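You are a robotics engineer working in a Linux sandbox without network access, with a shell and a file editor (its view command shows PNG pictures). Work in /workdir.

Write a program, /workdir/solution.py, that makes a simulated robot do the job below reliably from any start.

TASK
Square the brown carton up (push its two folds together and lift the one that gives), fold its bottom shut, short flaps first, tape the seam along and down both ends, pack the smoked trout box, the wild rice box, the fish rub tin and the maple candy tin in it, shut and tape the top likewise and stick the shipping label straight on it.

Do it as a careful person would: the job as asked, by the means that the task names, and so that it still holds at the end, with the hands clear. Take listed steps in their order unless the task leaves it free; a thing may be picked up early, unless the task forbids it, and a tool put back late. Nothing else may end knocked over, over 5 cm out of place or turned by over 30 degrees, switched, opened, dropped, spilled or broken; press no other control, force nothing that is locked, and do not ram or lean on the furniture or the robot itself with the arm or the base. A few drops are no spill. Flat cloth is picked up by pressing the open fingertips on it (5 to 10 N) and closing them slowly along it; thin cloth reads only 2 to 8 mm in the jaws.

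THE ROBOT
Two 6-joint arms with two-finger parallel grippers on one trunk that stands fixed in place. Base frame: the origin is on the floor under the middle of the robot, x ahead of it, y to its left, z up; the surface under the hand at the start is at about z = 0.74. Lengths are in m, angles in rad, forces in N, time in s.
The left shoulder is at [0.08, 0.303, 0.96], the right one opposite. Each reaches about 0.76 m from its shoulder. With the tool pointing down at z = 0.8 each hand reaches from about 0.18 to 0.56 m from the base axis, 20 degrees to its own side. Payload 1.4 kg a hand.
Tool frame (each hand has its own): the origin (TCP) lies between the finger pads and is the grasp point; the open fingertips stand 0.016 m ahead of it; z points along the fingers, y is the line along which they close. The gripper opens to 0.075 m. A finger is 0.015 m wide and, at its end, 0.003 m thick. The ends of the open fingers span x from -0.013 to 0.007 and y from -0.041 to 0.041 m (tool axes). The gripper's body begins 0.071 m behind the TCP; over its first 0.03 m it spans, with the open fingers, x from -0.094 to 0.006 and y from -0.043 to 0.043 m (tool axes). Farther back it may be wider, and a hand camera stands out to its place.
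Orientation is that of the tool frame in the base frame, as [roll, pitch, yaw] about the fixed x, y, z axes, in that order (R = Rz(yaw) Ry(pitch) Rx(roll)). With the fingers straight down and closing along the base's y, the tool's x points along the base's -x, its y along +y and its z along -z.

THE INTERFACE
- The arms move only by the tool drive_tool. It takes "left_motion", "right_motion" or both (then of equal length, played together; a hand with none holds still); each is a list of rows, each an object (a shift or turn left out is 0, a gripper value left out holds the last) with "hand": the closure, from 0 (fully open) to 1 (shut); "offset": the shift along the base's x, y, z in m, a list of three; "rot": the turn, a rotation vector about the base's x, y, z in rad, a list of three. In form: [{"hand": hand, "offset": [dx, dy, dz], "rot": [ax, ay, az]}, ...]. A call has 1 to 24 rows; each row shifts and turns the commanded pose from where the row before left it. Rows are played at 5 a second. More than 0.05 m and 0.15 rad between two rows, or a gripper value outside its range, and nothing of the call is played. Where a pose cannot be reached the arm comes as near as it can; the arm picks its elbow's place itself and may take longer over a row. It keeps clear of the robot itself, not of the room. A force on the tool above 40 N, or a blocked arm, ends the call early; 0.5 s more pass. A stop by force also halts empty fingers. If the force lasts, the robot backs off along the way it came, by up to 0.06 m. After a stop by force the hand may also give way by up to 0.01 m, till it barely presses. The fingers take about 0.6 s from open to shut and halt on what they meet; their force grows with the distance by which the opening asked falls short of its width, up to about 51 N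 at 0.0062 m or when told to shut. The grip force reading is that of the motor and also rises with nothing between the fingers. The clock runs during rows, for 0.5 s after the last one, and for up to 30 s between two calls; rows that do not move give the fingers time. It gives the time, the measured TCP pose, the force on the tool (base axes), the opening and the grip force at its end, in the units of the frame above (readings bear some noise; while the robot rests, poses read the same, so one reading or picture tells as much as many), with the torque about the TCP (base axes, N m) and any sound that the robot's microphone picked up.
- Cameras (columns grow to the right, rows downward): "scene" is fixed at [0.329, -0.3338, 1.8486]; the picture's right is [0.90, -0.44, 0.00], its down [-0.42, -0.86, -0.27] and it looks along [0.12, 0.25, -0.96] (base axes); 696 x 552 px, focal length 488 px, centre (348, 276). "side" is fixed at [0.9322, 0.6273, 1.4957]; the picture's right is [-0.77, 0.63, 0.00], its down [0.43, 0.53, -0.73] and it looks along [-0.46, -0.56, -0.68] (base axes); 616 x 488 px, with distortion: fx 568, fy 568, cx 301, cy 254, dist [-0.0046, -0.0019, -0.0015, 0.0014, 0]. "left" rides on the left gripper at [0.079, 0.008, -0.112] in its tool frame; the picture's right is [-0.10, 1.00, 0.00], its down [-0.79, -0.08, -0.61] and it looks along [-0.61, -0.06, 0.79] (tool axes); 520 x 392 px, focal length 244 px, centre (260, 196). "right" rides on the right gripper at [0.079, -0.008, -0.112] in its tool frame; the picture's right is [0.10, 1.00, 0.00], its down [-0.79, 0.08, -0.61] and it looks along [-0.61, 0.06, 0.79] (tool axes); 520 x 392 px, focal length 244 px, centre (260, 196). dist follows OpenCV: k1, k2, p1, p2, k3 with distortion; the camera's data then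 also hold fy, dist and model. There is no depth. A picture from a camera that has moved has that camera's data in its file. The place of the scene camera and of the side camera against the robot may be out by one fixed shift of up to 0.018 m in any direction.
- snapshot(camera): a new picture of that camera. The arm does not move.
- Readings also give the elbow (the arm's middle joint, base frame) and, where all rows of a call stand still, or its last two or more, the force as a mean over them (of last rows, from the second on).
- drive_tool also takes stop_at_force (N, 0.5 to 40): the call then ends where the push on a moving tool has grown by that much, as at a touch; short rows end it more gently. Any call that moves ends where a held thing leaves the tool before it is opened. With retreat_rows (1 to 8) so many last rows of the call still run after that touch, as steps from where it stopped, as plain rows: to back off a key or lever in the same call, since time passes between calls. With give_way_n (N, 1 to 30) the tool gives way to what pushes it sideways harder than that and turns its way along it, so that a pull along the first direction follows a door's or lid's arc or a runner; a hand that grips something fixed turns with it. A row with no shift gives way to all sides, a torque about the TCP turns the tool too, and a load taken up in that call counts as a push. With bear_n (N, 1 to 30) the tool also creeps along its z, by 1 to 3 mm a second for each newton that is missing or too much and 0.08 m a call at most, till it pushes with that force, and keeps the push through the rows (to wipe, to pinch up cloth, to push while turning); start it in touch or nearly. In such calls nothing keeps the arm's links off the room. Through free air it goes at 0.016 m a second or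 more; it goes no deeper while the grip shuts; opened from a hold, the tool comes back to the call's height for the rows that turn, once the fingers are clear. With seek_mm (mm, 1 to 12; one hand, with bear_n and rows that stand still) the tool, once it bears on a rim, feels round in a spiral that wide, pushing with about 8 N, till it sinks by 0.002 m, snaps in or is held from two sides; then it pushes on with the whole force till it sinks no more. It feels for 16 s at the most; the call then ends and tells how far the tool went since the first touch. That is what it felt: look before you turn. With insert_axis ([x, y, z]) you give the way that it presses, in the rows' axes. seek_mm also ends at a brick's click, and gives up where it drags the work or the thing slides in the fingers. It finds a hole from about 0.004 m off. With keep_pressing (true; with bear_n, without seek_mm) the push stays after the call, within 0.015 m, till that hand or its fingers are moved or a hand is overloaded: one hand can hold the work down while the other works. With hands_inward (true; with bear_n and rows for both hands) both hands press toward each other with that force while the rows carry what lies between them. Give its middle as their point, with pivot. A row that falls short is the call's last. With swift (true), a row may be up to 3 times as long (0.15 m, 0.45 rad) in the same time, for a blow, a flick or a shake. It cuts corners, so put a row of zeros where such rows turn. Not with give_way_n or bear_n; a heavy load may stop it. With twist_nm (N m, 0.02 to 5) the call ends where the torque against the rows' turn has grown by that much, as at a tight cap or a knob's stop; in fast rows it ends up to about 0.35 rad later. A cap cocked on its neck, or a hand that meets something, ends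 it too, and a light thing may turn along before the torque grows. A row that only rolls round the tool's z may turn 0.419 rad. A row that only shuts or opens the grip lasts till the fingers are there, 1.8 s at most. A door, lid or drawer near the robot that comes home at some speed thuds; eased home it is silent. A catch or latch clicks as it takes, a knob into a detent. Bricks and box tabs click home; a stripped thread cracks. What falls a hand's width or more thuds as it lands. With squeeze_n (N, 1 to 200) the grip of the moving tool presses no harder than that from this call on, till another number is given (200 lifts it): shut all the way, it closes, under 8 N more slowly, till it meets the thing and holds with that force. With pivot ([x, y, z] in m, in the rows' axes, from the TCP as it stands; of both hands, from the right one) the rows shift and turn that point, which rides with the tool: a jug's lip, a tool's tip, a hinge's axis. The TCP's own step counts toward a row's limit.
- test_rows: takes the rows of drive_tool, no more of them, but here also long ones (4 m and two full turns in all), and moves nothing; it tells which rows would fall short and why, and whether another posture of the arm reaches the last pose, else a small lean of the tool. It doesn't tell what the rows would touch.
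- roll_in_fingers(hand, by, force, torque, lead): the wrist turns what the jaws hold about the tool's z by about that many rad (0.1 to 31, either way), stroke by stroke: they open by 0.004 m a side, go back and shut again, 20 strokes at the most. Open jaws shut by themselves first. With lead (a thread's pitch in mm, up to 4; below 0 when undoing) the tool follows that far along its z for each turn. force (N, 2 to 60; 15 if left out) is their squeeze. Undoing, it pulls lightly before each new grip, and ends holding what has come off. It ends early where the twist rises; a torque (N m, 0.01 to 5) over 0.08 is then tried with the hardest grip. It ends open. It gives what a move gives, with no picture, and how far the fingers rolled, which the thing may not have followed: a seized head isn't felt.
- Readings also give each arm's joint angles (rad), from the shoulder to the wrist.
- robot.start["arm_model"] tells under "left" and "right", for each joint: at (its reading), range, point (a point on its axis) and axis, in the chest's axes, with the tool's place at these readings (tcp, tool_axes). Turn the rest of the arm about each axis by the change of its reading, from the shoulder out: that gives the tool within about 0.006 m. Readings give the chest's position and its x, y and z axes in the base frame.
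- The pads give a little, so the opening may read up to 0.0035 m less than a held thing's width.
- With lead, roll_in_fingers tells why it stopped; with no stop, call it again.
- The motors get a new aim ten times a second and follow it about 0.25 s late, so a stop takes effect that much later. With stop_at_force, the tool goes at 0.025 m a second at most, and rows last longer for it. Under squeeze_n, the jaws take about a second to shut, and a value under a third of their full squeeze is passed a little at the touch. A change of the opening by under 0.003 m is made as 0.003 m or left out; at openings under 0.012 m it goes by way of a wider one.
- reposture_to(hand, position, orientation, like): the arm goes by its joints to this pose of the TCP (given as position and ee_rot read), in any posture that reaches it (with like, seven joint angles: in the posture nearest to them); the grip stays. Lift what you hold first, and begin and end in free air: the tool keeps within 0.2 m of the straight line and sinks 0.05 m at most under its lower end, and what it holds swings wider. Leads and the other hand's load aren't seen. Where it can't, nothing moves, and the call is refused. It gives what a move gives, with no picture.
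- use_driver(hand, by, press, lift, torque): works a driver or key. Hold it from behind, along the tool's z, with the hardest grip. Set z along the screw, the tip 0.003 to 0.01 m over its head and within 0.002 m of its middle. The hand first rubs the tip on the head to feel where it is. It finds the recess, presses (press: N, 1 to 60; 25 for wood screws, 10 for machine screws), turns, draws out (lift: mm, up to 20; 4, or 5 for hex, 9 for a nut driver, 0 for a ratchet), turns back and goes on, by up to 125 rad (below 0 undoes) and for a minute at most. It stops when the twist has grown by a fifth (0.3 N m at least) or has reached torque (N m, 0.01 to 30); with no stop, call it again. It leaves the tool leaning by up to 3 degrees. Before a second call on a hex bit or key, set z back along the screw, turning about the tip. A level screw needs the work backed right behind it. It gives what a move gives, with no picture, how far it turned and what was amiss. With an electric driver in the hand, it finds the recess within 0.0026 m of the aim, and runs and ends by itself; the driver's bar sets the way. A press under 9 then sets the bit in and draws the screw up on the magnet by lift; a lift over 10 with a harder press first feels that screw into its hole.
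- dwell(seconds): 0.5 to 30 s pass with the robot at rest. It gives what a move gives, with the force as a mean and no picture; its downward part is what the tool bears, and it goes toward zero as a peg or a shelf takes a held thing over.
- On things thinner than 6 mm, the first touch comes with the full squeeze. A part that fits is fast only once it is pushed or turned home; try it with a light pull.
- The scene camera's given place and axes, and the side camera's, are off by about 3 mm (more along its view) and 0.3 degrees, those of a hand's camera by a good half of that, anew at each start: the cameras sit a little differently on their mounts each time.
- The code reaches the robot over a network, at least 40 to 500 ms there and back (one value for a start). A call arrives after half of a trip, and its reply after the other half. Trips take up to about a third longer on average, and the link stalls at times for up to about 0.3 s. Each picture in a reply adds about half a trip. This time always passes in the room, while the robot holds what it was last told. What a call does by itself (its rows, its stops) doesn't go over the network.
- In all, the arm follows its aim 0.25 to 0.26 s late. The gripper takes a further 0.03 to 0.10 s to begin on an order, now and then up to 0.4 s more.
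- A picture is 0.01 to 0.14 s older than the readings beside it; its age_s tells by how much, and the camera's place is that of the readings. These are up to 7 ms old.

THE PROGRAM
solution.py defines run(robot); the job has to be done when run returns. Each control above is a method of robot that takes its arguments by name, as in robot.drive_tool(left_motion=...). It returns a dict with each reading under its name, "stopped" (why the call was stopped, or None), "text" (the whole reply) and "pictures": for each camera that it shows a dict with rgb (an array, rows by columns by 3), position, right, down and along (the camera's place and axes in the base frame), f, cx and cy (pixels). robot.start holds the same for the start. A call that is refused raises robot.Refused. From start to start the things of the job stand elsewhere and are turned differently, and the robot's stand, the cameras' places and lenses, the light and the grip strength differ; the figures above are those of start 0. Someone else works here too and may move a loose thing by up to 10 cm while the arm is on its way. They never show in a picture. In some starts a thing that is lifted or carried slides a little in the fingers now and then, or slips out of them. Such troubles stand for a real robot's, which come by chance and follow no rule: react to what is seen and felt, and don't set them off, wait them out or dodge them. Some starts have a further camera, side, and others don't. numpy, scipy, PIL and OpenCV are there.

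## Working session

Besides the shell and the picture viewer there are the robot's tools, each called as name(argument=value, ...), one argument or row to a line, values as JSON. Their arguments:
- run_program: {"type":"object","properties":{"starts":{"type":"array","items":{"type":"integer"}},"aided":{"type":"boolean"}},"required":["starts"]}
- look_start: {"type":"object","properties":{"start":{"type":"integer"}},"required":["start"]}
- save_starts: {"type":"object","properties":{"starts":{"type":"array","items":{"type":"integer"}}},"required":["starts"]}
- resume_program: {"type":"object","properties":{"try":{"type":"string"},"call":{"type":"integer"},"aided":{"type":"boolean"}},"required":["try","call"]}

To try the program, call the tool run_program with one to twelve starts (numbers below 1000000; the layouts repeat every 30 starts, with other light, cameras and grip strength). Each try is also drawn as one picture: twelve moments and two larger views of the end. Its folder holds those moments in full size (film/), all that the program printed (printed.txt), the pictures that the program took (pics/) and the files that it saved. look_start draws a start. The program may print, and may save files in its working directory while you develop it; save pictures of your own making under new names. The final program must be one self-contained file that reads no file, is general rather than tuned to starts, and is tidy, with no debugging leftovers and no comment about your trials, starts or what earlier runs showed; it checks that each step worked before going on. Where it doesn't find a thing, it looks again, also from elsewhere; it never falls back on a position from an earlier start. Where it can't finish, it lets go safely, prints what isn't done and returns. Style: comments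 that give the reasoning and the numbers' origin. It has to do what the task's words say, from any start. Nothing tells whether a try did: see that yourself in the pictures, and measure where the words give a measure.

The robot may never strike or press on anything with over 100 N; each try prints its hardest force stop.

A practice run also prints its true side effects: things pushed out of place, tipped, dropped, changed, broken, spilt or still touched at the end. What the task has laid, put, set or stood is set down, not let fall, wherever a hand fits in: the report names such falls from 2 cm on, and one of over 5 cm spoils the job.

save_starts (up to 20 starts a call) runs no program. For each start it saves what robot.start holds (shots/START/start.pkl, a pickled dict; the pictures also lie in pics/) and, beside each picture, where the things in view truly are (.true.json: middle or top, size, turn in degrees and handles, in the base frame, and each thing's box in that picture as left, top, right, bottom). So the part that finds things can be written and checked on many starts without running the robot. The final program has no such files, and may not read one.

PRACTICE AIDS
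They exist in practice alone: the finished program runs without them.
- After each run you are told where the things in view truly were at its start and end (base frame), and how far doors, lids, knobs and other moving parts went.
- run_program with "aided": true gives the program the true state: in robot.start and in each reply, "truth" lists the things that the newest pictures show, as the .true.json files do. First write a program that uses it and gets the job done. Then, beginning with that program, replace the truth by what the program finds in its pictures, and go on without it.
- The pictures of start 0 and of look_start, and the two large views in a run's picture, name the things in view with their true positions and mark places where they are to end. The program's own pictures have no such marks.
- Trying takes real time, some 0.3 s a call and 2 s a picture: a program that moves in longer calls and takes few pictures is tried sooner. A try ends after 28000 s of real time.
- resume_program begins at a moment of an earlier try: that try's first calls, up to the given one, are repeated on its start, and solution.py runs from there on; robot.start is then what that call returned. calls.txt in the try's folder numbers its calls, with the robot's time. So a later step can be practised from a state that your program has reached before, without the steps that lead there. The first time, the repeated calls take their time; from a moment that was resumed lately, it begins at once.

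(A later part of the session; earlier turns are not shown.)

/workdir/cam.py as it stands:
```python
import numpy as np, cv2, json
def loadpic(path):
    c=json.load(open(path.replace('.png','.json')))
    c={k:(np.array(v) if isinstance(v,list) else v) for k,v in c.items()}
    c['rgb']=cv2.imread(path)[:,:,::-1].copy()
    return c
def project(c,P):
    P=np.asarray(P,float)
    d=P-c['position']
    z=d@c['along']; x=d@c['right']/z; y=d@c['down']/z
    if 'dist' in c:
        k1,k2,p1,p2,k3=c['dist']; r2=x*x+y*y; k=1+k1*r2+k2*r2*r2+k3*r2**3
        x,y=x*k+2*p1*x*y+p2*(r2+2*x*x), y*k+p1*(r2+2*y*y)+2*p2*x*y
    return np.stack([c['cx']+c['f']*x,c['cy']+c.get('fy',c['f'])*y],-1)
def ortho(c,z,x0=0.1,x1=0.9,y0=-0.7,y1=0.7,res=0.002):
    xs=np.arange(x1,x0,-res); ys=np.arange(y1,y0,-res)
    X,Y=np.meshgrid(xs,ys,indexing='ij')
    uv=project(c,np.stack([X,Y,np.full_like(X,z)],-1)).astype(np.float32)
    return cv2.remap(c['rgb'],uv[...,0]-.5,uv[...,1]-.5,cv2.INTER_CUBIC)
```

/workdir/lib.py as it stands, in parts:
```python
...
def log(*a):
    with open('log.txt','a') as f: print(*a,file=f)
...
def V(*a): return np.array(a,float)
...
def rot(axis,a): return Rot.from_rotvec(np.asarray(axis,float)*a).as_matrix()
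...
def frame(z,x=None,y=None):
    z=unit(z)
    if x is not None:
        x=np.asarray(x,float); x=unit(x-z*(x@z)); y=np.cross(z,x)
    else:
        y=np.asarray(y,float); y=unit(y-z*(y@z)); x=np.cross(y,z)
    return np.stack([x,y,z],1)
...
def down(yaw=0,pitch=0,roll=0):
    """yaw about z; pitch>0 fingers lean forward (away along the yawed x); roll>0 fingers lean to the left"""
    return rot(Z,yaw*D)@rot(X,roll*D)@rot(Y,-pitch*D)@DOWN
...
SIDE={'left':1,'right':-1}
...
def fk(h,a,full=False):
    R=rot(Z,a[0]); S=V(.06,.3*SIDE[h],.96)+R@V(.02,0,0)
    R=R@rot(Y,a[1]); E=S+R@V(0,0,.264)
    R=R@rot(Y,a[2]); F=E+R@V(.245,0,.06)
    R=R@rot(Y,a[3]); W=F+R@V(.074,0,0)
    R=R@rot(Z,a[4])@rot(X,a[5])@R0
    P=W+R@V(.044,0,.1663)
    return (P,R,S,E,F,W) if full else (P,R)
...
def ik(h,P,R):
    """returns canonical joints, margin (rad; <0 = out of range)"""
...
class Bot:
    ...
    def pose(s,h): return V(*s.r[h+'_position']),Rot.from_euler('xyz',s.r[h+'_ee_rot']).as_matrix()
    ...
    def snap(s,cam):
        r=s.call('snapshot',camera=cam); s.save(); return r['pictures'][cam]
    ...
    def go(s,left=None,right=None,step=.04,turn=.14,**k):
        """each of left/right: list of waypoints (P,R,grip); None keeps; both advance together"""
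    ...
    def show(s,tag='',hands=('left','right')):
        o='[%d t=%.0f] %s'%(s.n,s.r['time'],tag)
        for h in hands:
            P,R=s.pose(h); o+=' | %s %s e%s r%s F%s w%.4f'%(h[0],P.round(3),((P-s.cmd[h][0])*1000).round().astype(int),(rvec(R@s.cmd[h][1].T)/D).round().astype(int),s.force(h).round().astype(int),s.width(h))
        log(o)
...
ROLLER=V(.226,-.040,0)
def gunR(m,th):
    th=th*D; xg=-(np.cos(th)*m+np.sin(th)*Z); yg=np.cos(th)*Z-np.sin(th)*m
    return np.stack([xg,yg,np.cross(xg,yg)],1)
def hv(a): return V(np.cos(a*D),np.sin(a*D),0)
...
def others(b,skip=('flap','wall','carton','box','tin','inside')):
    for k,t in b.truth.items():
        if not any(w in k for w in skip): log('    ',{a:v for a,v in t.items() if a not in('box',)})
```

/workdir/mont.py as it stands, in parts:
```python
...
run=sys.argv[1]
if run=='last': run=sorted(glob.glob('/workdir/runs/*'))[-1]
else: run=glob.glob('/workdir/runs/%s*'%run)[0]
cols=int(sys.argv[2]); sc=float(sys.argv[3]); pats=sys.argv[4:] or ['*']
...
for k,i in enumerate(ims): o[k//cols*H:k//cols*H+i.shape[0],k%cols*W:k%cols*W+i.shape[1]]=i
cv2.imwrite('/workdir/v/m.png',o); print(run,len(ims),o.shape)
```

```bash
cd /workdir; ./last; cat > crop.py <<'E'
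import sys,cv2,numpy as np,glob,os
# usage: crop.py run cols scale x0 y0 x1 y1 [pattern ...]
run=sys.argv[1]
run=sorted(glob.glob('/workdir/runs/*'))[-1] if run=='last' else glob.glob('/workdir/runs/%s*'%run)[0]
cols=int(sys.argv[2]); sc=float(sys.argv[3]); x0,y0,x1,y1=map(int,sys.argv[4:8]); pats=sys.argv[8:] or ['*']
fs=[]
for p in pats: fs+=[f for f in sorted(glob.glob(run+'/'+(p if '/' in p else 'pics/'+p)+'.png')) if not os.path.basename(f).startswith('000')]
ims=[]
for f in fs:
    im=cv2.resize(cv2.imread(f)[y0:y1,x0:x1],None,fx=sc,fy=sc,interpolation=cv2.INTER_CUBIC if sc>1 else cv2.INTER_AREA); cv2.putText(im,os.path.basename(f)[:-4],(3,14),0,.5,(0,255,255),1); ims.append(im)
H=max(i.shape[0] for i in ims);W=max(i.shape[1] for i in ims)
o=np.zeros((H*((len(ims)+cols-1)//cols),W*cols,3),np.uint8)
for k,i in enumerate(ims): o[k//cols*H:k//cols*H+i.shape[0],k%cols*W:k%cols*W+i.shape[1]]=i
cv2.imwrite('/workdir/v/m.png',o); print(run,len(ims),o.shape)
E
python3 crop.py last 4 1.6 40 20 260 270 '*side'
```

```text
/workdir/runs/012_start0
(array([-0.5612,  1.413 , -0.2576, -1.3974, -0.7693,  2.8723]), np.float64(-0.8132658286167844))
[24 t=39] 0 | r [ 0.574 -0.322  0.938] e[ -6   3 -48] r[2 8 0] F[ 3  1 -6] w0.0217
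     roller [ 0.55  -0.412  0.761] th 51.51953838568773 T [0.29, -0.01, -0.05]
[25 t=40]  | r [ 0.574 -0.322  0.93 ] e[ -6   2 -36] r[2 7 0] F[ 0  1 -3] w0.0217
     roller [ 0.551 -0.411  0.752] th 51.749356421355834 T [0.26, 0.1, -0.04]
[26 t=42]  | r [ 0.576 -0.322  0.924] e[ -4   2 -22] r[2 5 0] F[ 1  1 -2] w0.0217
     roller [ 0.561 -0.412  0.746] th 51.71494961266114 T [0.2, 0.02, -0.04]
[27 t=43]  | r [ 0.575 -0.307  0.922] e[ -5  -2 -23] r[1 5 0] F[-2 -2  0] w0.0217
     roller [ 0.561 -0.398  0.745] th 51.25712577880209 T [0.1, 0.07, 0.03]
[28 t=44]  | r [ 0.574 -0.268  0.921] e[ -6  -3 -25] r[1 5 0] F[-4 -2  0] w0.0217
     roller [ 0.559 -0.362  0.745] th 50.50165813257889 T [0.2, 0.05, 0.04]
[29 t=46]  | r [ 0.573 -0.228  0.921] e[ -7  -3 -25] r[0 5 0] F[-3 -2 -2] w0.0217
     roller [ 0.559 -0.322  0.745] th 50.14452159071081 T [0.19, -0.05, 0.0]
[30 t=48]  | r [ 0.574 -0.189  0.921] e[ -6  -4 -25] r[0 5 0] F[-4 -2 -1] w0.0217
     roller [ 0.561 -0.285  0.745] th 49.85038521952785 T [0.19, -0.02, 0.03]
     {'name': 'shipping label', 'centre': [0.385, -0.496, 0.815], 'size': [0.076, 0.114, 0.0], 'yaw': -65.0, 'tilt': 0, 'foot_top_z': [0.814, 0.816]}
     {'name': 'blue tape gun', 'centre': [0.574, -0.247, 0.891], 'size': [0.307, 0.125, 0.058], 'yaw': -92.0, 'tilt': 87, 'foot_top_z': [0.734, 1.048], 'handles': [[0.575, -0.172, 0.949]]}
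     {'name': 'label feeder', 'centre': [0.409, -0.485, 0.777], 'size': [0.12, 0.118, 0.075], 'yaw': -65.0, 'tilt': 0, 'foot_top_z': [0.74, 0.815]}
     {'name': 'leaflet', 'centre': [0.864, -0.032, 0.873], 'size': [0.42, 0.193, 0.265], 'yaw': -86.0, 'tilt': 0, 'foot_top_z': [0.74, 1.005]}
[33 t=51] 70 | r [ 0.579 -0.251  0.948] e[ -1   0 -20] r[0 3 0] F[ 4  1 -4] w0.0217
     roller [ 0.568 -0.281  0.751] th 69.67513088458892 T [0.05, -0.1, -0.05]
[35 t=53] 85 | r [ 0.581 -0.304  0.954] e[  1  -2 -15] r[ 0  2 -1] F[ 2  0 -3] w0.0217
     roller [ 0.573 -0.281  0.755] th 85.05531945011587 T [0.08, 0.0, -0.06]
[37 t=55] 100 | r [ 0.577 -0.354  0.944] e[ -3  -1 -12] r[ 1  3 -1] F[-2  2  0] w0.0217
     roller [ 0.569 -0.278  0.76 ] th 100.81282479770378 T [0.09, 0.01, -0.03]
[39 t=57] 110 | r [ 0.576 -0.383  0.929] e[ -4   2 -11] r[1 2 0] F[-2  1  2] w0.0217
     roller [ 0.57  -0.274  0.761] th 111.39128885975147 T [0.19, 0.06, -0.05]
[41 t=59] 120 | r [ 0.577 -0.411  0.909] e[ -3   1 -11] r[2 2 0] F[-3  2  0] w0.0217
     roller [ 0.572 -0.274  0.764] th 121.85702088134842 T [0.07, -0.04, -0.07]
[43 t=61] up | r [ 0.572 -0.384  0.951] e[ -8  -1 -49] r[2 8 0] F[ 2 -2 -8] w0.0217
     roller [ 0.552 -0.247  0.806] th 121.86675689857618 T [-0.09, -0.08, 0.01]
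     {'name': 'shipping label', 'centre': [0.385, -0.496, 0.815], 'size': [0.076, 0.114, 0.0], 'yaw': -65.0, 'tilt': 0, 'foot_top_z': [0.814, 0.816]}
     {'name': 'blue tape gun', 'centre': [0.564, -0.369, 0.89], 'size': [0.307, 0.125, 0.058], 'yaw': 100.0, 'tilt': 84, 'foot_top_z': [0.724, 1.057], 'handles': [[0.573, -0.4, 0.98]]}
     {'name': 'label feeder', 'centre': [0.409, -0.485, 0.777], 'size': [0.12, 0.118, 0.075], 'yaw': -65.0, 'tilt': 0, 'foot_top_z': [0.74, 0.815]}
     {'name': 'leaflet', 'centre': [0.864, -0.032, 0.873], 'size': [0.42, 0.193, 0.265], 'yaw': -86.0, 'tilt': 0, 'foot_top_z': [0.74, 1.005]}
     {'name': 'twine spool', 'centre': [0.89, -0.63, 0.785], 'size': [0.08, 0.078, 0.09], 'yaw': -90.0, 'tilt': 0, 'foot_top_z': [0.74, 0.83]}
/workdir/runs/012_start0 7 (800, 1408, 3)
```

View /workdir/v/m.png

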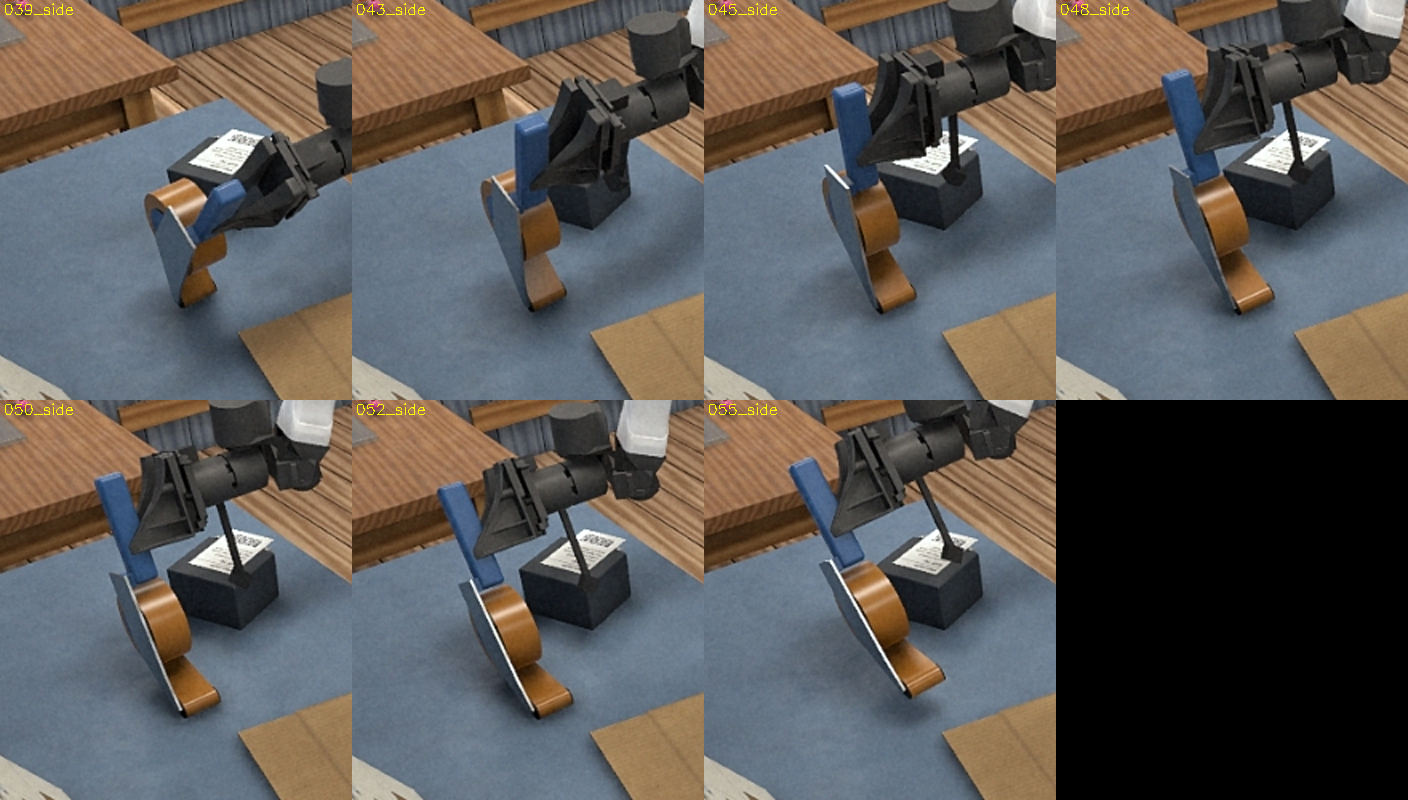

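```bash
cd /workdir; cat > solution.py <<'E'
import sys; sys.path.insert(0,'/workdir')
from lib import *
def run(robot):
    b=Bot(robot,'/workdir/runs/011_start0/state_024.pkl')
    s=.03; Rt=down(180); m=hv(80)
    def tool(p,m,th):
        G=gunR(m,th); return p+G@(V(s,0,0)-ROLLER),G@Rt
    def st(tag):
        b.show(tag,('right',)); P,R=b.pose('right'); G=R@Rt.T
        log('     roller',(P+G@(ROLLER-V(s,0,0))).round(3),'th',np.arctan2(-G[2,0],-G[1,0])/D,'T',b.r['right_wrist_torque'])
    p0=V(.535,-.155,0)
    R=frame((.3,-.5,-.8),x=-X)
    b.go(left=[(V(.43,.19,.85),R,1),(V(.43,.19,.74),R,1)],right=[tool(V(.58,-.42,.86),m,50),tool(p0+Z*.84,m,50)]); b.show()
    for d,z in ((0,.81),(0,.78),(0,.765),(.02,.765),(.05,.765),(.08,.765),(.11,.765)):
        p=p0+m*d+Z*z
        b.go(right=[tool(p,m,50)],step=.01); st('')
    b.snap('side'); b.snap('scene'); others(b,('flap','wall','box','tin','inside','label','leaf','spool'))
    for th in (70,85,100,110,120):
        b.go(right=[tool(p,m,th)],step=.015); st(th); b.snap('side')
    b.go(right=[tool(p+V(0,.0,.09),m,th)],step=.015); st('up'); b.snap('side'); b.snap('scene'); others(b,('flap','wall','box','tin','inside','label','leaf','spool'))
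E
```

```text
(no output)
```

resume_program(
  try="011_start0",
  call=24,
  aided=true,
)

```text
start 0: the program ran to its end; ended at 67 s after 23 calls; force stops 0; side effects: post carton left bottom is still touched; post gun is still touched; picture: runs/013_start0/film.png
truly, at the start (base frame, m): brown carton middle [0.484, 0.089, 0.742], turned -100.0 degrees; smoked trout box middle [0.32, 0.256, 0.754], turned 103.0 degrees; brown carton inside top [0.441, 0.097, 0.823], turned -100.0 degrees; wild rice box middle [0.38, 0.427, 0.758], turned 137.0 degrees; fish rub tin middle [0.491, 0.428, 0.759], turned 173.0 degrees; maple candy tin middle [0.535, 0.306, 0.759], turned -6.0 degrees; shipping label middle [0.385, -0.496, 0.815], turned -65.0 degrees; brown carton back bottom flap middle [0.366, -0.052, 0.751], turned to 0.0 degrees (shut 90.0, open 0.0); brown carton back wall middle [0.456, -0.068, 0.751], turned to 178.0 degrees (shut 90.0, open 0.0); brown carton front bottom flap middle [0.395, 0.105, 0.742], turned to 0.0 degrees (shut 90.0, open 0.0); brown carton left bottom flap middle [0.404, 0.134, 0.748], turned to 0.0 degrees (shut 90.0, open 0.0); brown carton left wall middle [0.49, 0.119, 0.748], turned to 2.0 degrees (shut 90.0, open 0.0); brown carton back top flap middle [0.546, -0.084, 0.751], turned to 0.0 degrees (shut 90.0, open 0.0); brown carton front top flap middle [0.574, 0.073, 0.742], turned to 0.0 degrees (shut 90.0, open 0.0); brown carton left top flap middle [0.576, 0.104, 0.748], turned to 0.0 degrees (shut 90.0, open 0.0); blue tape gun middle [0.51, -0.295, 0.769], turned -8.0 degrees
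truly, at the end (base frame, m): brown carton middle [0.489, 0.083, 0.742], turned -101.0 degrees; smoked trout box middle [0.32, 0.256, 0.754], turned 103.0 degrees; brown carton inside top [0.445, 0.092, 0.823], turned -101.0 degrees; wild rice box middle [0.38, 0.427, 0.758], turned 137.0 degrees; fish rub tin middle [0.491, 0.428, 0.759], turned 173.0 degrees; maple candy tin middle [0.535, 0.306, 0.759], turned -6.0 degrees; shipping label middle [0.385, -0.496, 0.815], turned -65.0 degrees; brown carton left bottom flap middle [0.409, 0.13, 0.748], turned to 0.3 degrees (shut 90.0, open 0.0); blue tape gun middle [0.517, -0.173, 0.895], turned 92.0 degrees; brown carton left wall middle [0.495, 0.113, 0.748], turned to 2.0 degrees (shut 90.0, open 0.0); brown carton front bottom flap middle [0.399, 0.101, 0.742], turned to 0.0 degrees (shut 90.0, open 0.0); brown carton left top flap middle [0.58, 0.096, 0.748], turned to 0.0 degrees (shut 90.0, open 0.0); brown carton front top flap middle [0.578, 0.065, 0.742], turned to 0.0 degrees (shut 90.0, open 0.0); brown carton back top flap middle [0.548, -0.091, 0.751], turned to 0.5 degrees (shut 90.0, open 0.0); brown carton back wall middle [0.458, -0.074, 0.751], turned to 178.0 degrees (shut 90.0, open 0.0); brown carton back bottom flap middle [0.368, -0.056, 0.751], turned to 0.0 degrees (shut 90.0, open 0.0)
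truly, parts that move: brown carton back bottom flap turns from 90 (shut) to 0 (open) degrees: 0 at the start, 0 to 0 on the way, 0 at the end; brown carton back wall turns from 90 (shut) to 0 (open) degrees: 178 at the start, 178 to 178 on the way, 178 at the end; brown carton front bottom flap turns from 90 (shut) to 0 (open) degrees: 0 at the start, 0 to 0 on the way, 0 at the end; brown carton left bottom flap turns from 90 (shut) to 0 (open) degrees: 0 at the start, 0 to 0.3 on the way, 0.3 at the end; brown carton left wall turns from 90 (shut) to 0 (open) degrees: 2 at the start, 2 to 2 on the way, 2 at the end; brown carton back top flap turns from 90 (shut) to 0 (open) degrees: 0 at the start, 0 to 0.5 on the way, 0.5 at the end; brown carton front top flap turns from 90 (shut) to 0 (open) degrees: 0 at the start, 0 to 0 on the way, 0 at the end; brown carton left top flap turns from 90 (shut) to 0 (open) degrees: 0 at the start, 0 to 0 on the way, 0 at the end
```

```bash
cd /workdir; ./last; python3 crop.py last 4 1.5 100 70 400 370 '*side'
```

```text
/workdir/runs/013_start0
[25 t=43]  | l [0.441 0.189 0.758] e[11 -1 18] r[-1 -2  0] F[-2  2  9] w0.0000 | r [ 0.55  -0.061  0.993] e[ -2   0 -23] r[0 3 1] F[-6 -4 -3] w0.0217
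[26 t=44]  | r [ 0.551 -0.059  0.969] e[ -1   2 -17] r[1 2 1] F[ 2  2 -1] w0.0217
     roller [ 0.528 -0.151  0.793] th 50.76593529450094 T [0.31, 0.03, 0.02]
[27 t=46]  | r [ 0.551 -0.06   0.939] e[  0   1 -17] r[0 2 1] F[ 0  2 -2] w0.0217
     roller [ 0.528 -0.152  0.763] th 50.619100255048835 T [0.33, 0.01, 0.03]
[28 t=47]  | r [ 0.551 -0.058  0.935] e[ 0  3 -6] r[0 1 1] F[-1 -2  2] w0.0217
     roller [ 0.532 -0.152  0.759] th 50.40676092499852 T [0.08, 0.06, 0.02]
[29 t=48]  | r [ 0.555 -0.047  0.932] e[ 0 -5 -8] r[-1  1  0] F[-4 -4  0] w0.0217
     roller [ 0.534 -0.144  0.759] th 49.273814491976445 T [0.08, -0.01, -0.01]
[30 t=50]  | r [ 0.559 -0.017  0.933] e[-1 -5 -8] r[-1  1  0] F[-3 -4  0] w0.0217
     roller [ 0.539 -0.114  0.76 ] th 49.256700246102476 T [0.08, 0.04, 0.02]
[31 t=51]  | r [0.565 0.012 0.934] e[ 0 -6 -7] r[-1  1  0] F[-4 -4  0] w0.0217
     roller [ 0.545 -0.085  0.76 ] th 49.348581915406356 T [0.07, 0.0, 0.02]
[32 t=52]  | r [0.572 0.041 0.934] e[ 1 -6 -7] r[-1  1  0] F[-6 -8  1] w0.0217
     roller [ 0.552 -0.056  0.761] th 49.23429135197419 T [0.04, 0.08, 0.02]
     {'name': 'brown carton', 'centre': [0.489, 0.083, 0.742], 'size': [0.22, 0.101, 0.004], 'yaw': -101.0, 'tilt': 0, 'foot_top_z': [0.74, 0.743]}
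     {'name': 'blue tape gun', 'centre': [0.564, -0.018, 0.903], 'size': [0.307, 0.125, 0.058], 'yaw': -99.0, 'tilt': 91, 'foot_top_z': [0.748, 1.058], 'handles': [[0.576, 0.058, 0.959]]}
[35 t=55] 70 | r [ 0.559 -0.019  0.962] e[ 0 -1  0] r[-2  0 -1] F[4 4 0] w0.0217
     roller [ 0.553 -0.055  0.766] th 68.12105064568813 T [-0.28, 0.15, -0.09]
[37 t=58] 85 | r [ 0.553 -0.07   0.968] e[3 0 4] r[ 1 -1 -1] F[ 4  3 -1] w0.0217
     roller [ 0.561 -0.044  0.77 ] th 85.88930135126402 T [0.01, 0.03, -0.05]
[39 t=60] 100 | r [ 0.545 -0.119  0.956] e[4 0 5] r[ 2 -1 -1] F[ 4  2 -1] w0.0217
     roller [ 0.564 -0.041  0.773] th 101.72830430439437 T [0.13, 0.02, -0.09]
[41 t=62] 110 | r [ 0.539 -0.15   0.94 ] e[3 0 4] r[ 2 -1 -1] F[ 2  2 -1] w0.0217
     roller [ 0.562 -0.042  0.773] th 111.6134866482908 T [0.29, -0.06, -0.1]
[43 t=63] 120 | r [ 0.534 -0.177  0.92 ] e[3 0 5] r[ 2 -1 -1] F[0 1 2] w0.0217
     roller [ 0.561 -0.043  0.774] th 121.22267492291412 T [0.27, -0.01, -0.08]
[45 t=66] up | r [ 0.522 -0.182  0.957] e[ -9  -4 -48] r[-4  8  0] F[ 0 -1 -8] w0.0217
     roller [ 0.524 -0.061  0.797] th 115.92433236573666 T [0.02, -0.12, -0.06]
     {'name': 'brown carton', 'centre': [0.489, 0.083, 0.742], 'size': [0.22, 0.101, 0.004], 'yaw': -101.0, 'tilt': 0, 'foot_top_z': [0.74, 0.744]}
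     {'name': 'blue tape gun', 'centre': [0.517, -0.173, 0.895], 'size': [0.307, 0.125, 0.058], 'yaw': 92.0, 'tilt': 85, 'foot_top_z': [0.727, 1.062], 'handles': [[0.522, -0.195, 0.987]]}
/workdir/runs/013_start0 7 (900, 1800, 3)
```

View /workdir/v/m.png

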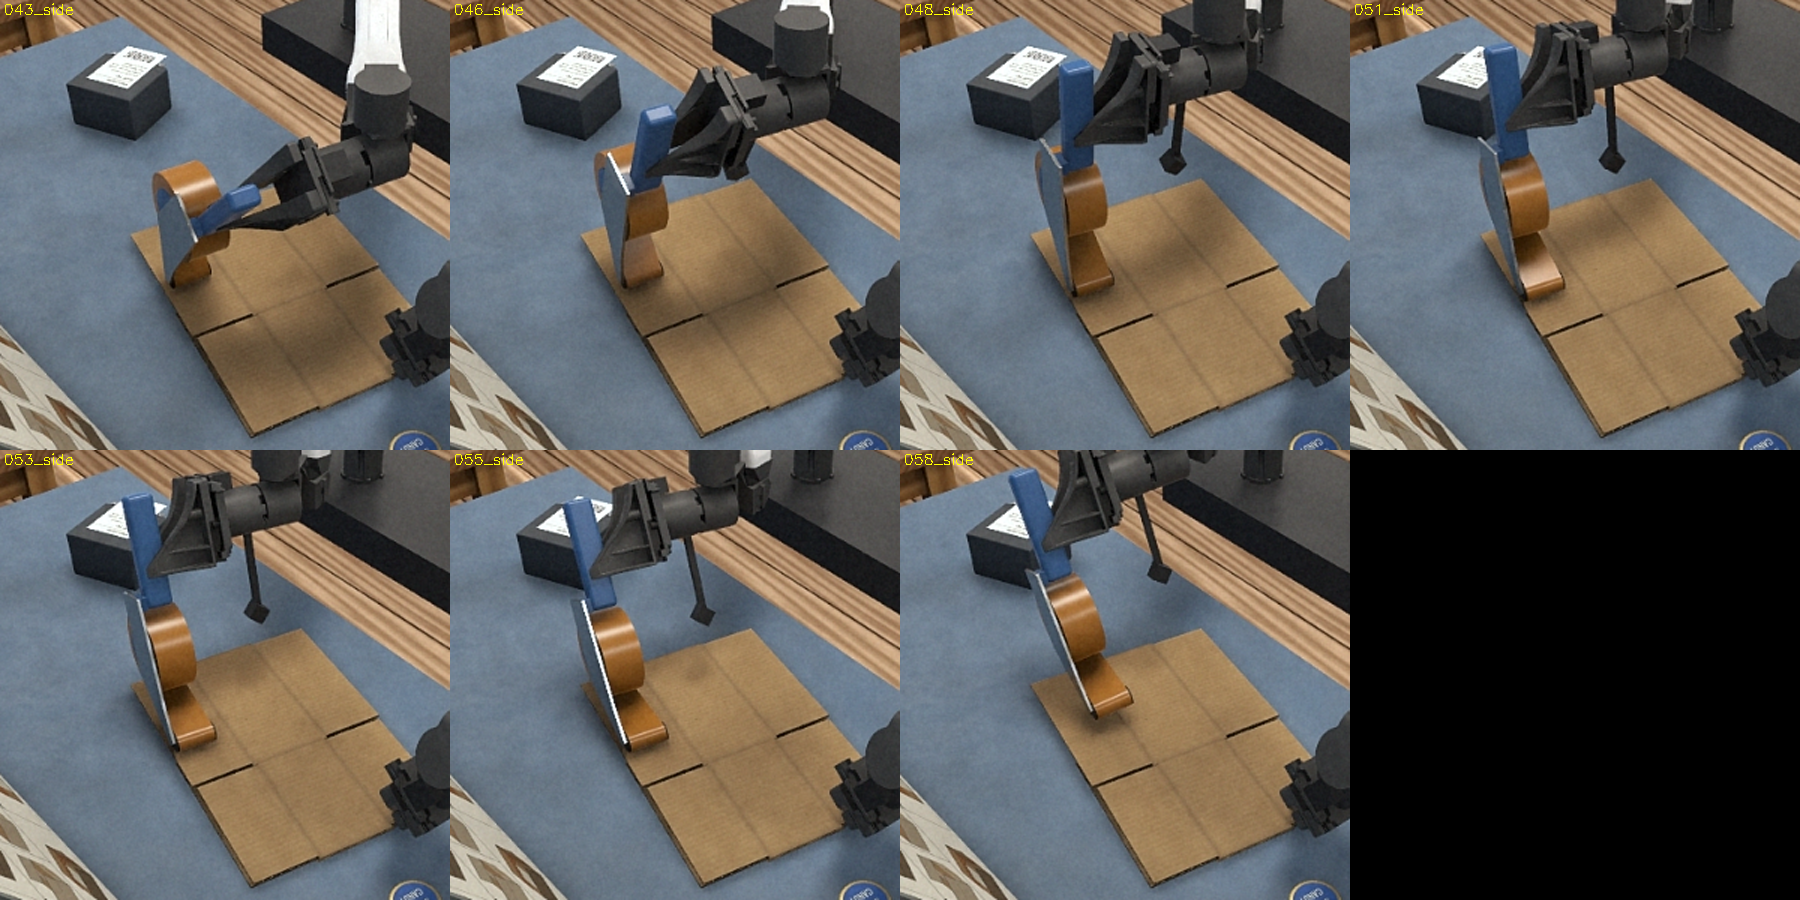

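```bash
cd /workdir; cat > solution.py <<'E'
import sys; sys.path.insert(0,'/workdir')
from lib import *
def run(robot):
    b=Bot(robot,'/workdir/runs/011_start0/state_024.pkl')
    s=.03; Rt=down(180); m=hv(80)
    def tool(p,m,th):
        G=gunR(m,th); return p+G@(V(s,0,0)-ROLLER),G@Rt
    def st(tag):
        b.show(tag,('right',)); P,R=b.pose('right'); G=R@Rt.T
        log('     roller',(P+G@(ROLLER-V(s,0,0))).round(3),'th',np.arctan2(-G[2,0],-G[1,0])/D,'T',b.r['right_wrist_torque'])
    p0=V(.445,-.15,0)
    R=frame((.3,-.5,-.8),x=-X)
    b.go(left=[(V(.53,.17,.85),R,1),(V(.53,.17,.73),R,1)],right=[tool(V(.58,-.42,.86),m,50),tool(p0+Z*.84,m,60)]); b.show()
    for d,z in ((0,.78),(0,.75),(0,.72),(.02,.72),(.05,.72),(.08,.72)):
        p=p0+m*d+Z*z
        b.go(right=[tool(p,m,60)],step=.01); st('')
    b.snap('side'); b.snap('scene')
    b.go(right=[tool(p,m,90)],step=.015); st(90)
    p=p+m*.05; b.go(right=[tool(p,m,90)],step=.015); st(90); b.snap('side')
    p=p-m*.08; b.go(right=[tool(p,m,90)],step=.015); st(90); b.snap('side')
    b.go(right=[tool(p+V(0,.0,.14),m,90)],step=.015); st('up'); b.snap('side')
    b.go(left=[(V(.53,.2,.87),R,0)])
    b.go(right=[tool(V(.52,.02,.95),hv(90),90)])
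    P,R=b.pose('right'); G=R@Rt.T; c=P+G@(ROLLER-V(s,0,0))
    for th in (90,130):
        b.go(right=[tool(V(.52,.02,.95),hv(90),th)])
        b.snap('side')
E
```

```text
(no output)
```

resume_program(
  try="011_start0",
  call=24,
  aided=true,
)

```text
start 0: the program ran to its end; ended at 71 s after 22 calls; force stops 0; side effects: post gun is still touched; picture: runs/014_start0/film.png
truly, at the start (base frame, m): brown carton middle [0.484, 0.089, 0.742], turned -100.0 degrees; smoked trout box middle [0.32, 0.256, 0.754], turned 103.0 degrees; brown carton inside top [0.441, 0.097, 0.823], turned -100.0 degrees; wild rice box middle [0.38, 0.427, 0.758], turned 137.0 degrees; fish rub tin middle [0.491, 0.428, 0.759], turned 173.0 degrees; maple candy tin middle [0.535, 0.306, 0.759], turned -6.0 degrees; shipping label middle [0.385, -0.496, 0.815], turned -65.0 degrees; brown carton back bottom flap middle [0.366, -0.052, 0.751], turned to 0.0 degrees (shut 90.0, open 0.0); brown carton back wall middle [0.456, -0.068, 0.751], turned to 178.0 degrees (shut 90.0, open 0.0); brown carton front bottom flap middle [0.395, 0.105, 0.742], turned to 0.0 degrees (shut 90.0, open 0.0); brown carton left bottom flap middle [0.404, 0.134, 0.748], turned to 0.0 degrees (shut 90.0, open 0.0); brown carton left wall middle [0.49, 0.119, 0.748], turned to 2.0 degrees (shut 90.0, open 0.0); brown carton back top flap middle [0.546, -0.084, 0.751], turned to 0.0 degrees (shut 90.0, open 0.0); brown carton front top flap middle [0.574, 0.073, 0.742], turned to 0.0 degrees (shut 90.0, open 0.0); brown carton left top flap middle [0.576, 0.104, 0.748], turned to 0.0 degrees (shut 90.0, open 0.0); blue tape gun middle [0.51, -0.295, 0.769], turned -8.0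 degrees
truly, at the end (base frame, m): brown carton middle [0.493, 0.098, 0.742], turned -101.0 degrees; smoked trout box middle [0.32, 0.256, 0.754], turned 103.0 degrees; brown carton inside top [0.45, 0.106, 0.823], turned -101.0 degrees; wild rice box middle [0.38, 0.427, 0.758], turned 137.0 degrees; fish rub tin middle [0.491, 0.428, 0.759], turned 173.0 degrees; maple candy tin middle [0.535, 0.306, 0.759], turned -6.0 degrees; shipping label middle [0.385, -0.496, 0.815], turned -65.0 degrees; blue tape gun middle [0.507, -0.118, 0.965], turned 101.0 degrees; brown carton left wall middle [0.499, 0.127, 0.748], turned to 2.0 degrees (shut 90.0, open 0.0); brown carton left top flap middle [0.585, 0.11, 0.748], turned to 0.0 degrees (shut 90.0, open 0.0); brown carton left bottom flap middle [0.414, 0.144, 0.748], turned to 0.0 degrees (shut 90.0, open 0.0); brown carton front top flap middle [0.583, 0.08, 0.742], turned to 0.1 degrees (shut 90.0, open 0.0); brown carton front bottom flap middle [0.404, 0.115, 0.742], turned to 0.0 degrees (shut 90.0, open 0.0); brown carton back wall middle [0.462, -0.059, 0.751], turned to 178.0 degrees (shut 90.0, open 0.0); brown carton back top flap middle [0.552, -0.077, 0.751], turned to 0.0 degrees (shut 90.0, open 0.0); brown carton back bottom flap middle [0.373, -0.041, 0.751], turned to 0.0 degrees (shut 90.0, open 0.0)
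truly, parts that move: brown carton back bottom flap turns from 90 (shut) to 0 (open) degrees: 0 at the start, 0 to 0 on the way, 0 at the end; brown carton back wall turns from 90 (shut) to 0 (open) degrees: 178 at the start, 178 to 178 on the way, 178 at the end; brown carton front bottom flap turns from 90 (shut) to 0 (open) degrees: 0 at the start, 0 to 0 on the way, 0 at the end; brown carton left bottom flap turns from 90 (shut) to 0 (open) degrees: 0 at the start, 0 to 0 on the way, 0 at the end; brown carton left wall turns from 90 (shut) to 0 (open) degrees: 2 at the start, 2 to 2 on the way, 2 at the end; brown carton back top flap turns from 90 (shut) to 0 (open) degrees: 0 at the start, 0 to 0 on the way, 0 at the end; brown carton front top flap turns from 90 (shut) to 0 (open) degrees: 0 at the start, 0 to 0.1 on the way, 0.1 at the end; brown carton left top flap turns from 90 (shut) to 0 (open) degrees: 0 at the start, 0 to 0 on the way, 0 at the end
```

```bash
cd /workdir; ./last; python3 crop.py last 3 1.8 100 70 400 370 '*side'
```

```text
/workdir/runs/014_start0
[25 t=43]  | l [0.542 0.169 0.758] e[12 -1 28] r[-1 -3  0] F[-7  2 10] w0.0000 | r [ 0.454 -0.089  1.009] e[ -2  -1 -20] r[-2  3  1] F[-2 -1 -5] w0.0217
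[26 t=45]  | r [ 0.454 -0.088  0.958] e[ -2   0 -12] r[-1  2  1] F[ 0 -2 -2] w0.0217
     roller [ 0.438 -0.152  0.769] th 59.67468720332528 T [0.24, 0.05, 0.09]
[27 t=46]  | r [ 0.458 -0.087  0.951] e[ 1  1 11] r[ 0 -1  1] F[-3  0  5] w0.0217
     roller [ 0.45  -0.15   0.762] th 59.95122419980882 T [-0.3, 0.34, 0.0]
[28 t=48]  | r [ 0.461 -0.084  0.944] e[ 5  3 35] r[-1 -4  1] F[-3 -2 13] w0.0217
     roller [ 0.462 -0.151  0.756] th 59.22089135066641 T [-0.94, 0.43, -0.12]
[29 t=49]  | r [ 0.466 -0.072  0.939] e[ 6 -4 30] r[-4 -2  0] F[-1 -3 10] w0.0220
     roller [ 0.462 -0.146  0.754] th 56.73014174450133 T [-1.2, 0.15, 0.03]
[30 t=51]  | r [ 0.469 -0.046  0.936] e[ 5 -7 26] r[-6 -1  0] F[-1 -5 11] w0.0220
     roller [ 0.46  -0.128  0.753] th 54.3401028421091 T [-1.35, 0.16, 0.14]
[31 t=52]  | r [ 0.474 -0.019  0.933] e[  4 -10  23] r[-8  0 -1] F[-2 -6 11] w0.0220
     roller [ 0.46  -0.106  0.753] th 52.84798891207619 T [-1.4, 0.2, 0.18]
[34 t=55] 90 | r [ 0.463 -0.101  0.956] e[11  9 40] r[ 8 -7  0] F[1 2 5] w0.0217
     roller [ 0.494 -0.034  0.77 ] th 98.26721754539372 T [0.28, 0.0, -0.05]
[35 t=57] 90 | r [ 0.467 -0.055  0.955] e[ 6  6 39] r[10 -7  0] F[-2 -3  6] w0.0217
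     roller [0.496 0.016 0.77 ] th 99.53504794678824 T [0.38, -0.18, 0.05]
[37 t=60] 90 | r [ 0.458 -0.121  0.953] e[11 19 37] r[10 -6  2] F[ 2  2 11] w0.0217
     roller [ 0.484 -0.047  0.769] th 100.16658523255855 T [0.27, 0.45, 0.03]
[39 t=63] up | r [ 0.443 -0.141  1.023] e[ -4  -1 -33] r[-3  5  1] F[ 0 -1 -7] w0.0217
     roller [ 0.433 -0.111  0.825] th 87.14323471224617 T [0.23, -0.11, 0.02]
/workdir/runs/014_start0 6 (1080, 1620, 3)
```

View /workdir/v/m.png

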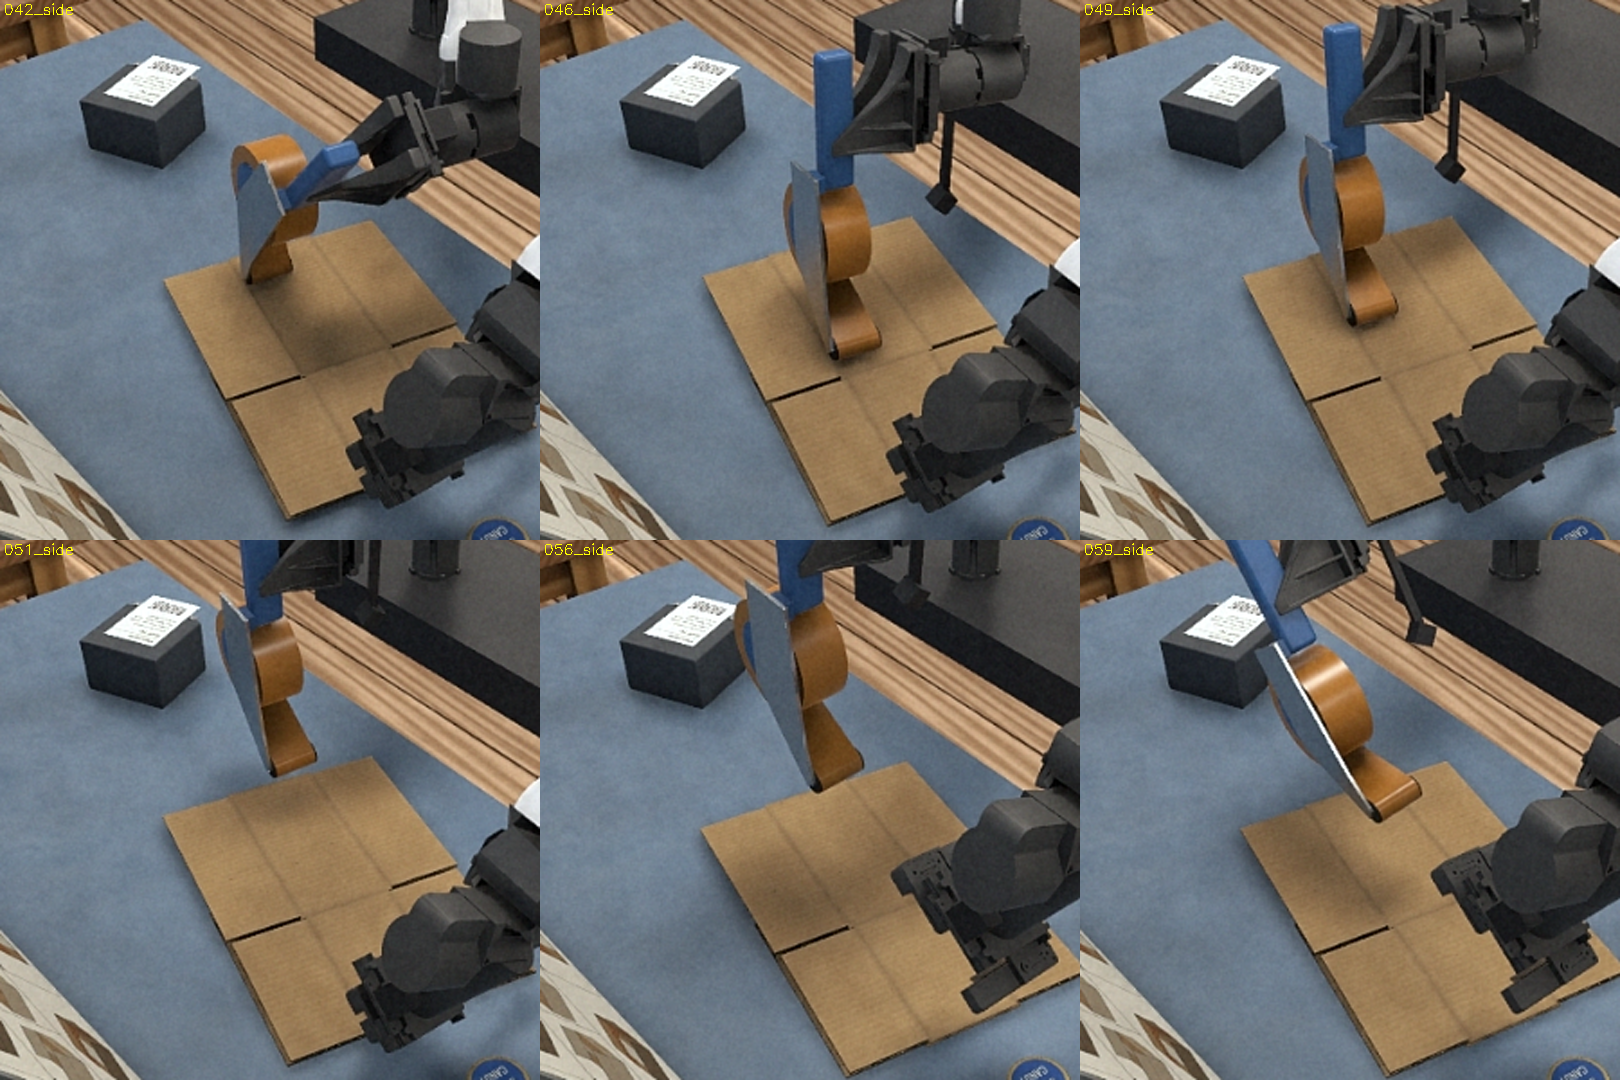

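```bash
cd /workdir
python3 - <<'E'
import cv2,numpy as np
from cam import *
ims=[]
for s in range(30):
    c=loadpic(f'shots/{s}/pics/000_scene.png')
    o=ortho(c,.745,x0=.1,x1=.9,y0=-.7,y1=.6,res=.0035)[:,:,::-1].copy()
    for x in (.2,.3,.4,.5,.6,.7,.8):
        r=int((.9-x)/.0035); o[r,::3]=(0,255,255) if x in(.3,.7) else (255,255,255)
    for y in (-.3,0,.3):
        o[::3,int((.6-y)/.0035)]=(255,255,255)
    cv2.putText(o,str(s),(3,16),0,.6,(0,0,255),2); ims.append(o)
cv2.imwrite('v/a.png',np.vstack([np.hstack(ims[i*5:i*5+5]) for i in range(6)]))
E
```

```text
(no output)
```

View /workdir/v/a.png

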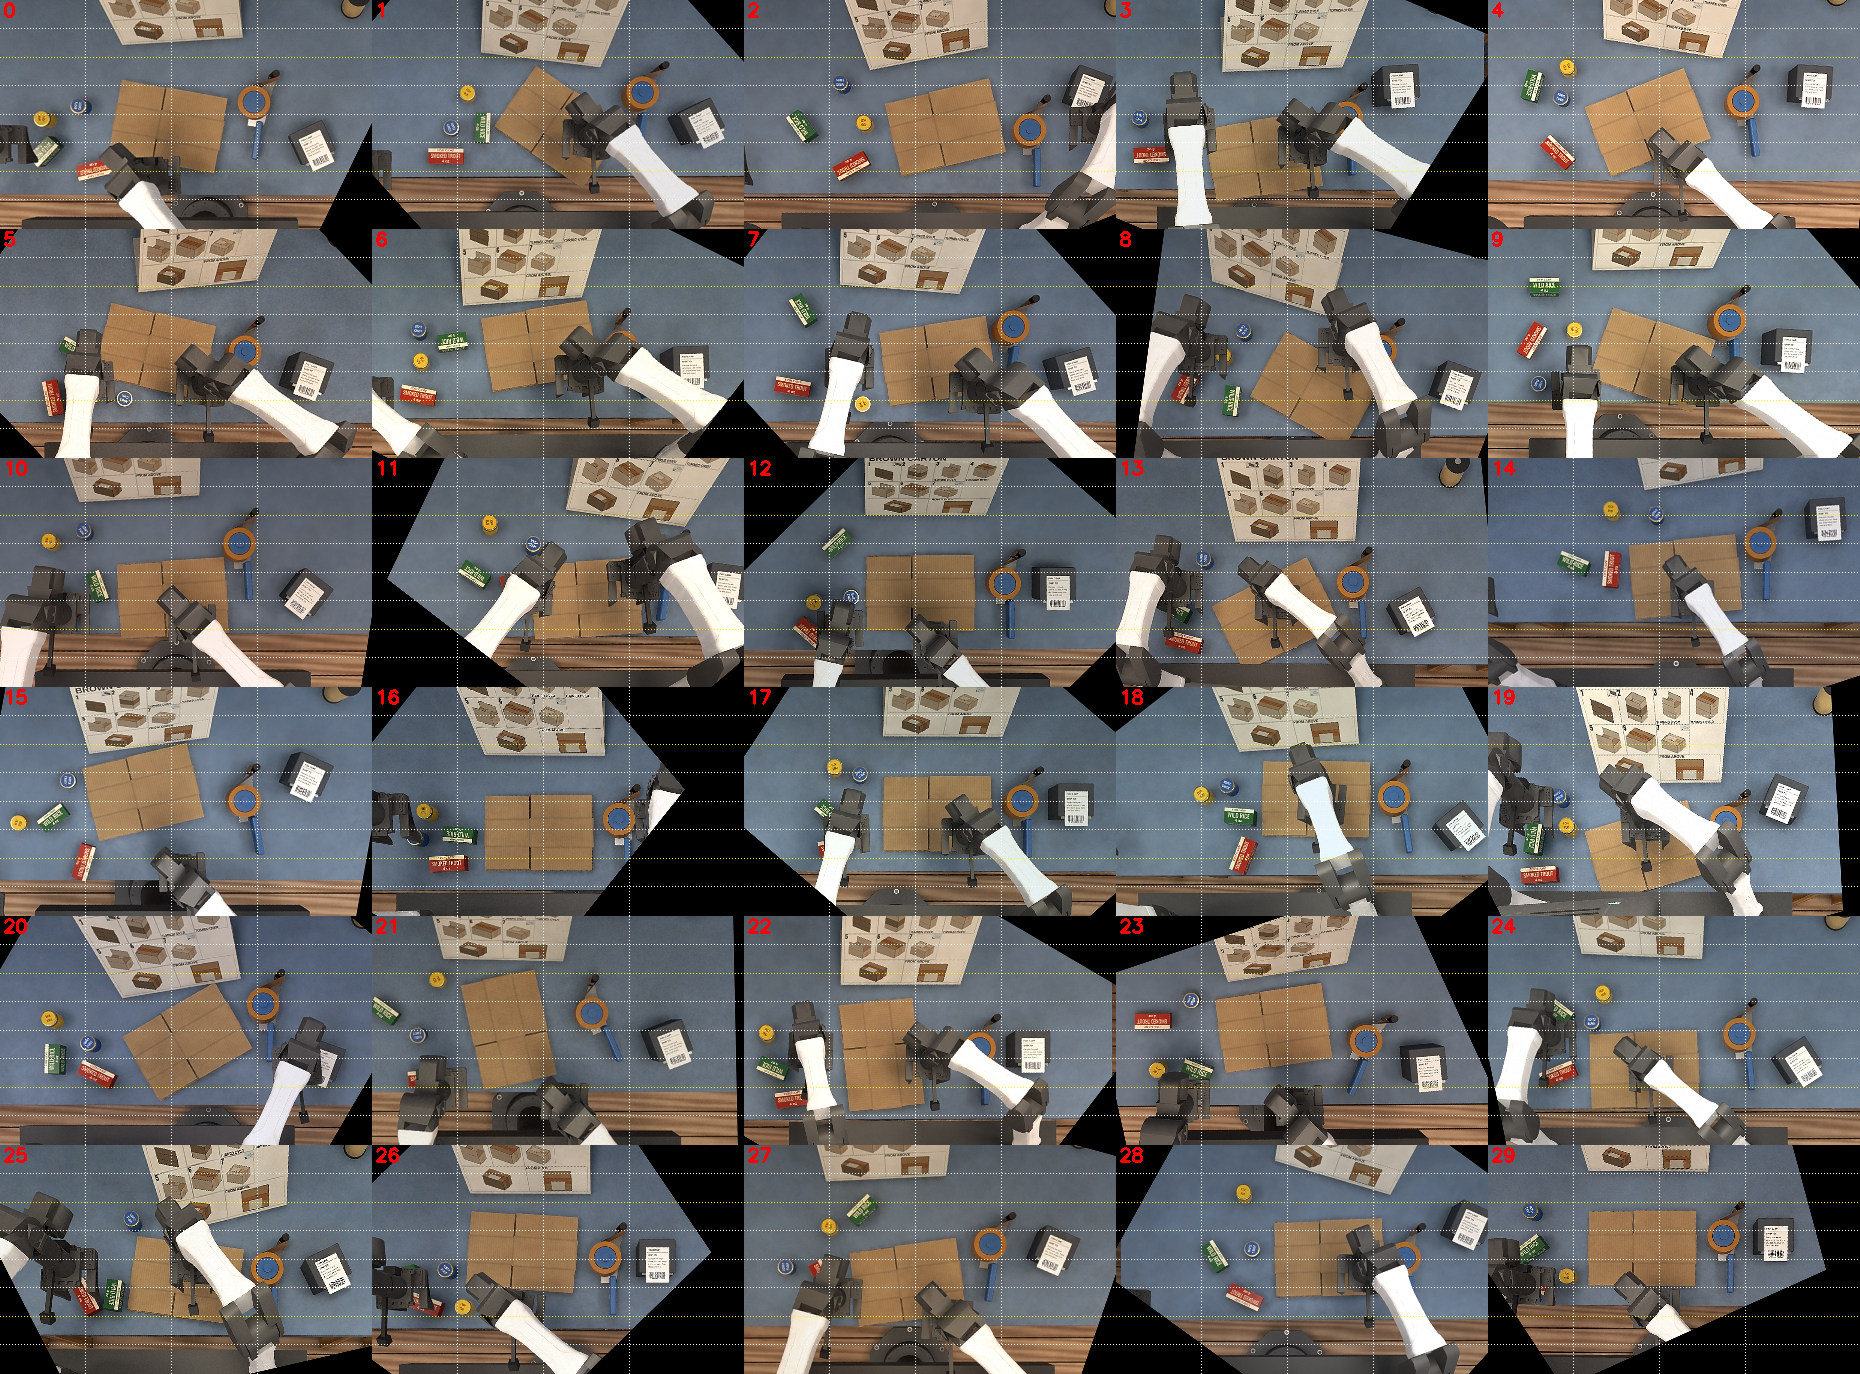

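```bash
cd /workdir; cat > solution.py <<'E'
import sys; sys.path.insert(0,'/workdir')
from lib import *
def run(robot):
    b=Bot(robot); rng=np.random.default_rng(1); T=[]
    def rec():
        T.append({h:(b.cmd[h],b.r[h+'_joint angles'],b.r[h+'_contact_force'],b.r[h+'_wrist_torque'],b.pose(h)) for h in SIDE})
    def sample(h):
        while 1:
            P=V(rng.uniform(.33,.5),SIDE[h]*rng.uniform(.17,.35),rng.uniform(.88,1.02))
            R=down(rng.uniform(-40,40),rng.uniform(0,55),rng.uniform(-35,35))@rot(Z,rng.uniform(-40,40)*D)
            if ik(h,P,R)[1]>.2: return P,R
    for i in range(14):
        w={h:sample(h) for h in SIDE}
        b.go(**w); rec()
        for k in range(2):
            w={}
            for h in SIDE:
                a=ik(h,*b.cmd[h])[0]+rng.normal(size=6)*V(.025,.025,.025,.04,.04,.04); w[h]=fk(h,a)
            b.go(**w,step=.01,turn=.03); rec()
    pickle.dump(T,open('trace.pkl','wb'))
E
```

```text
(no output)
```

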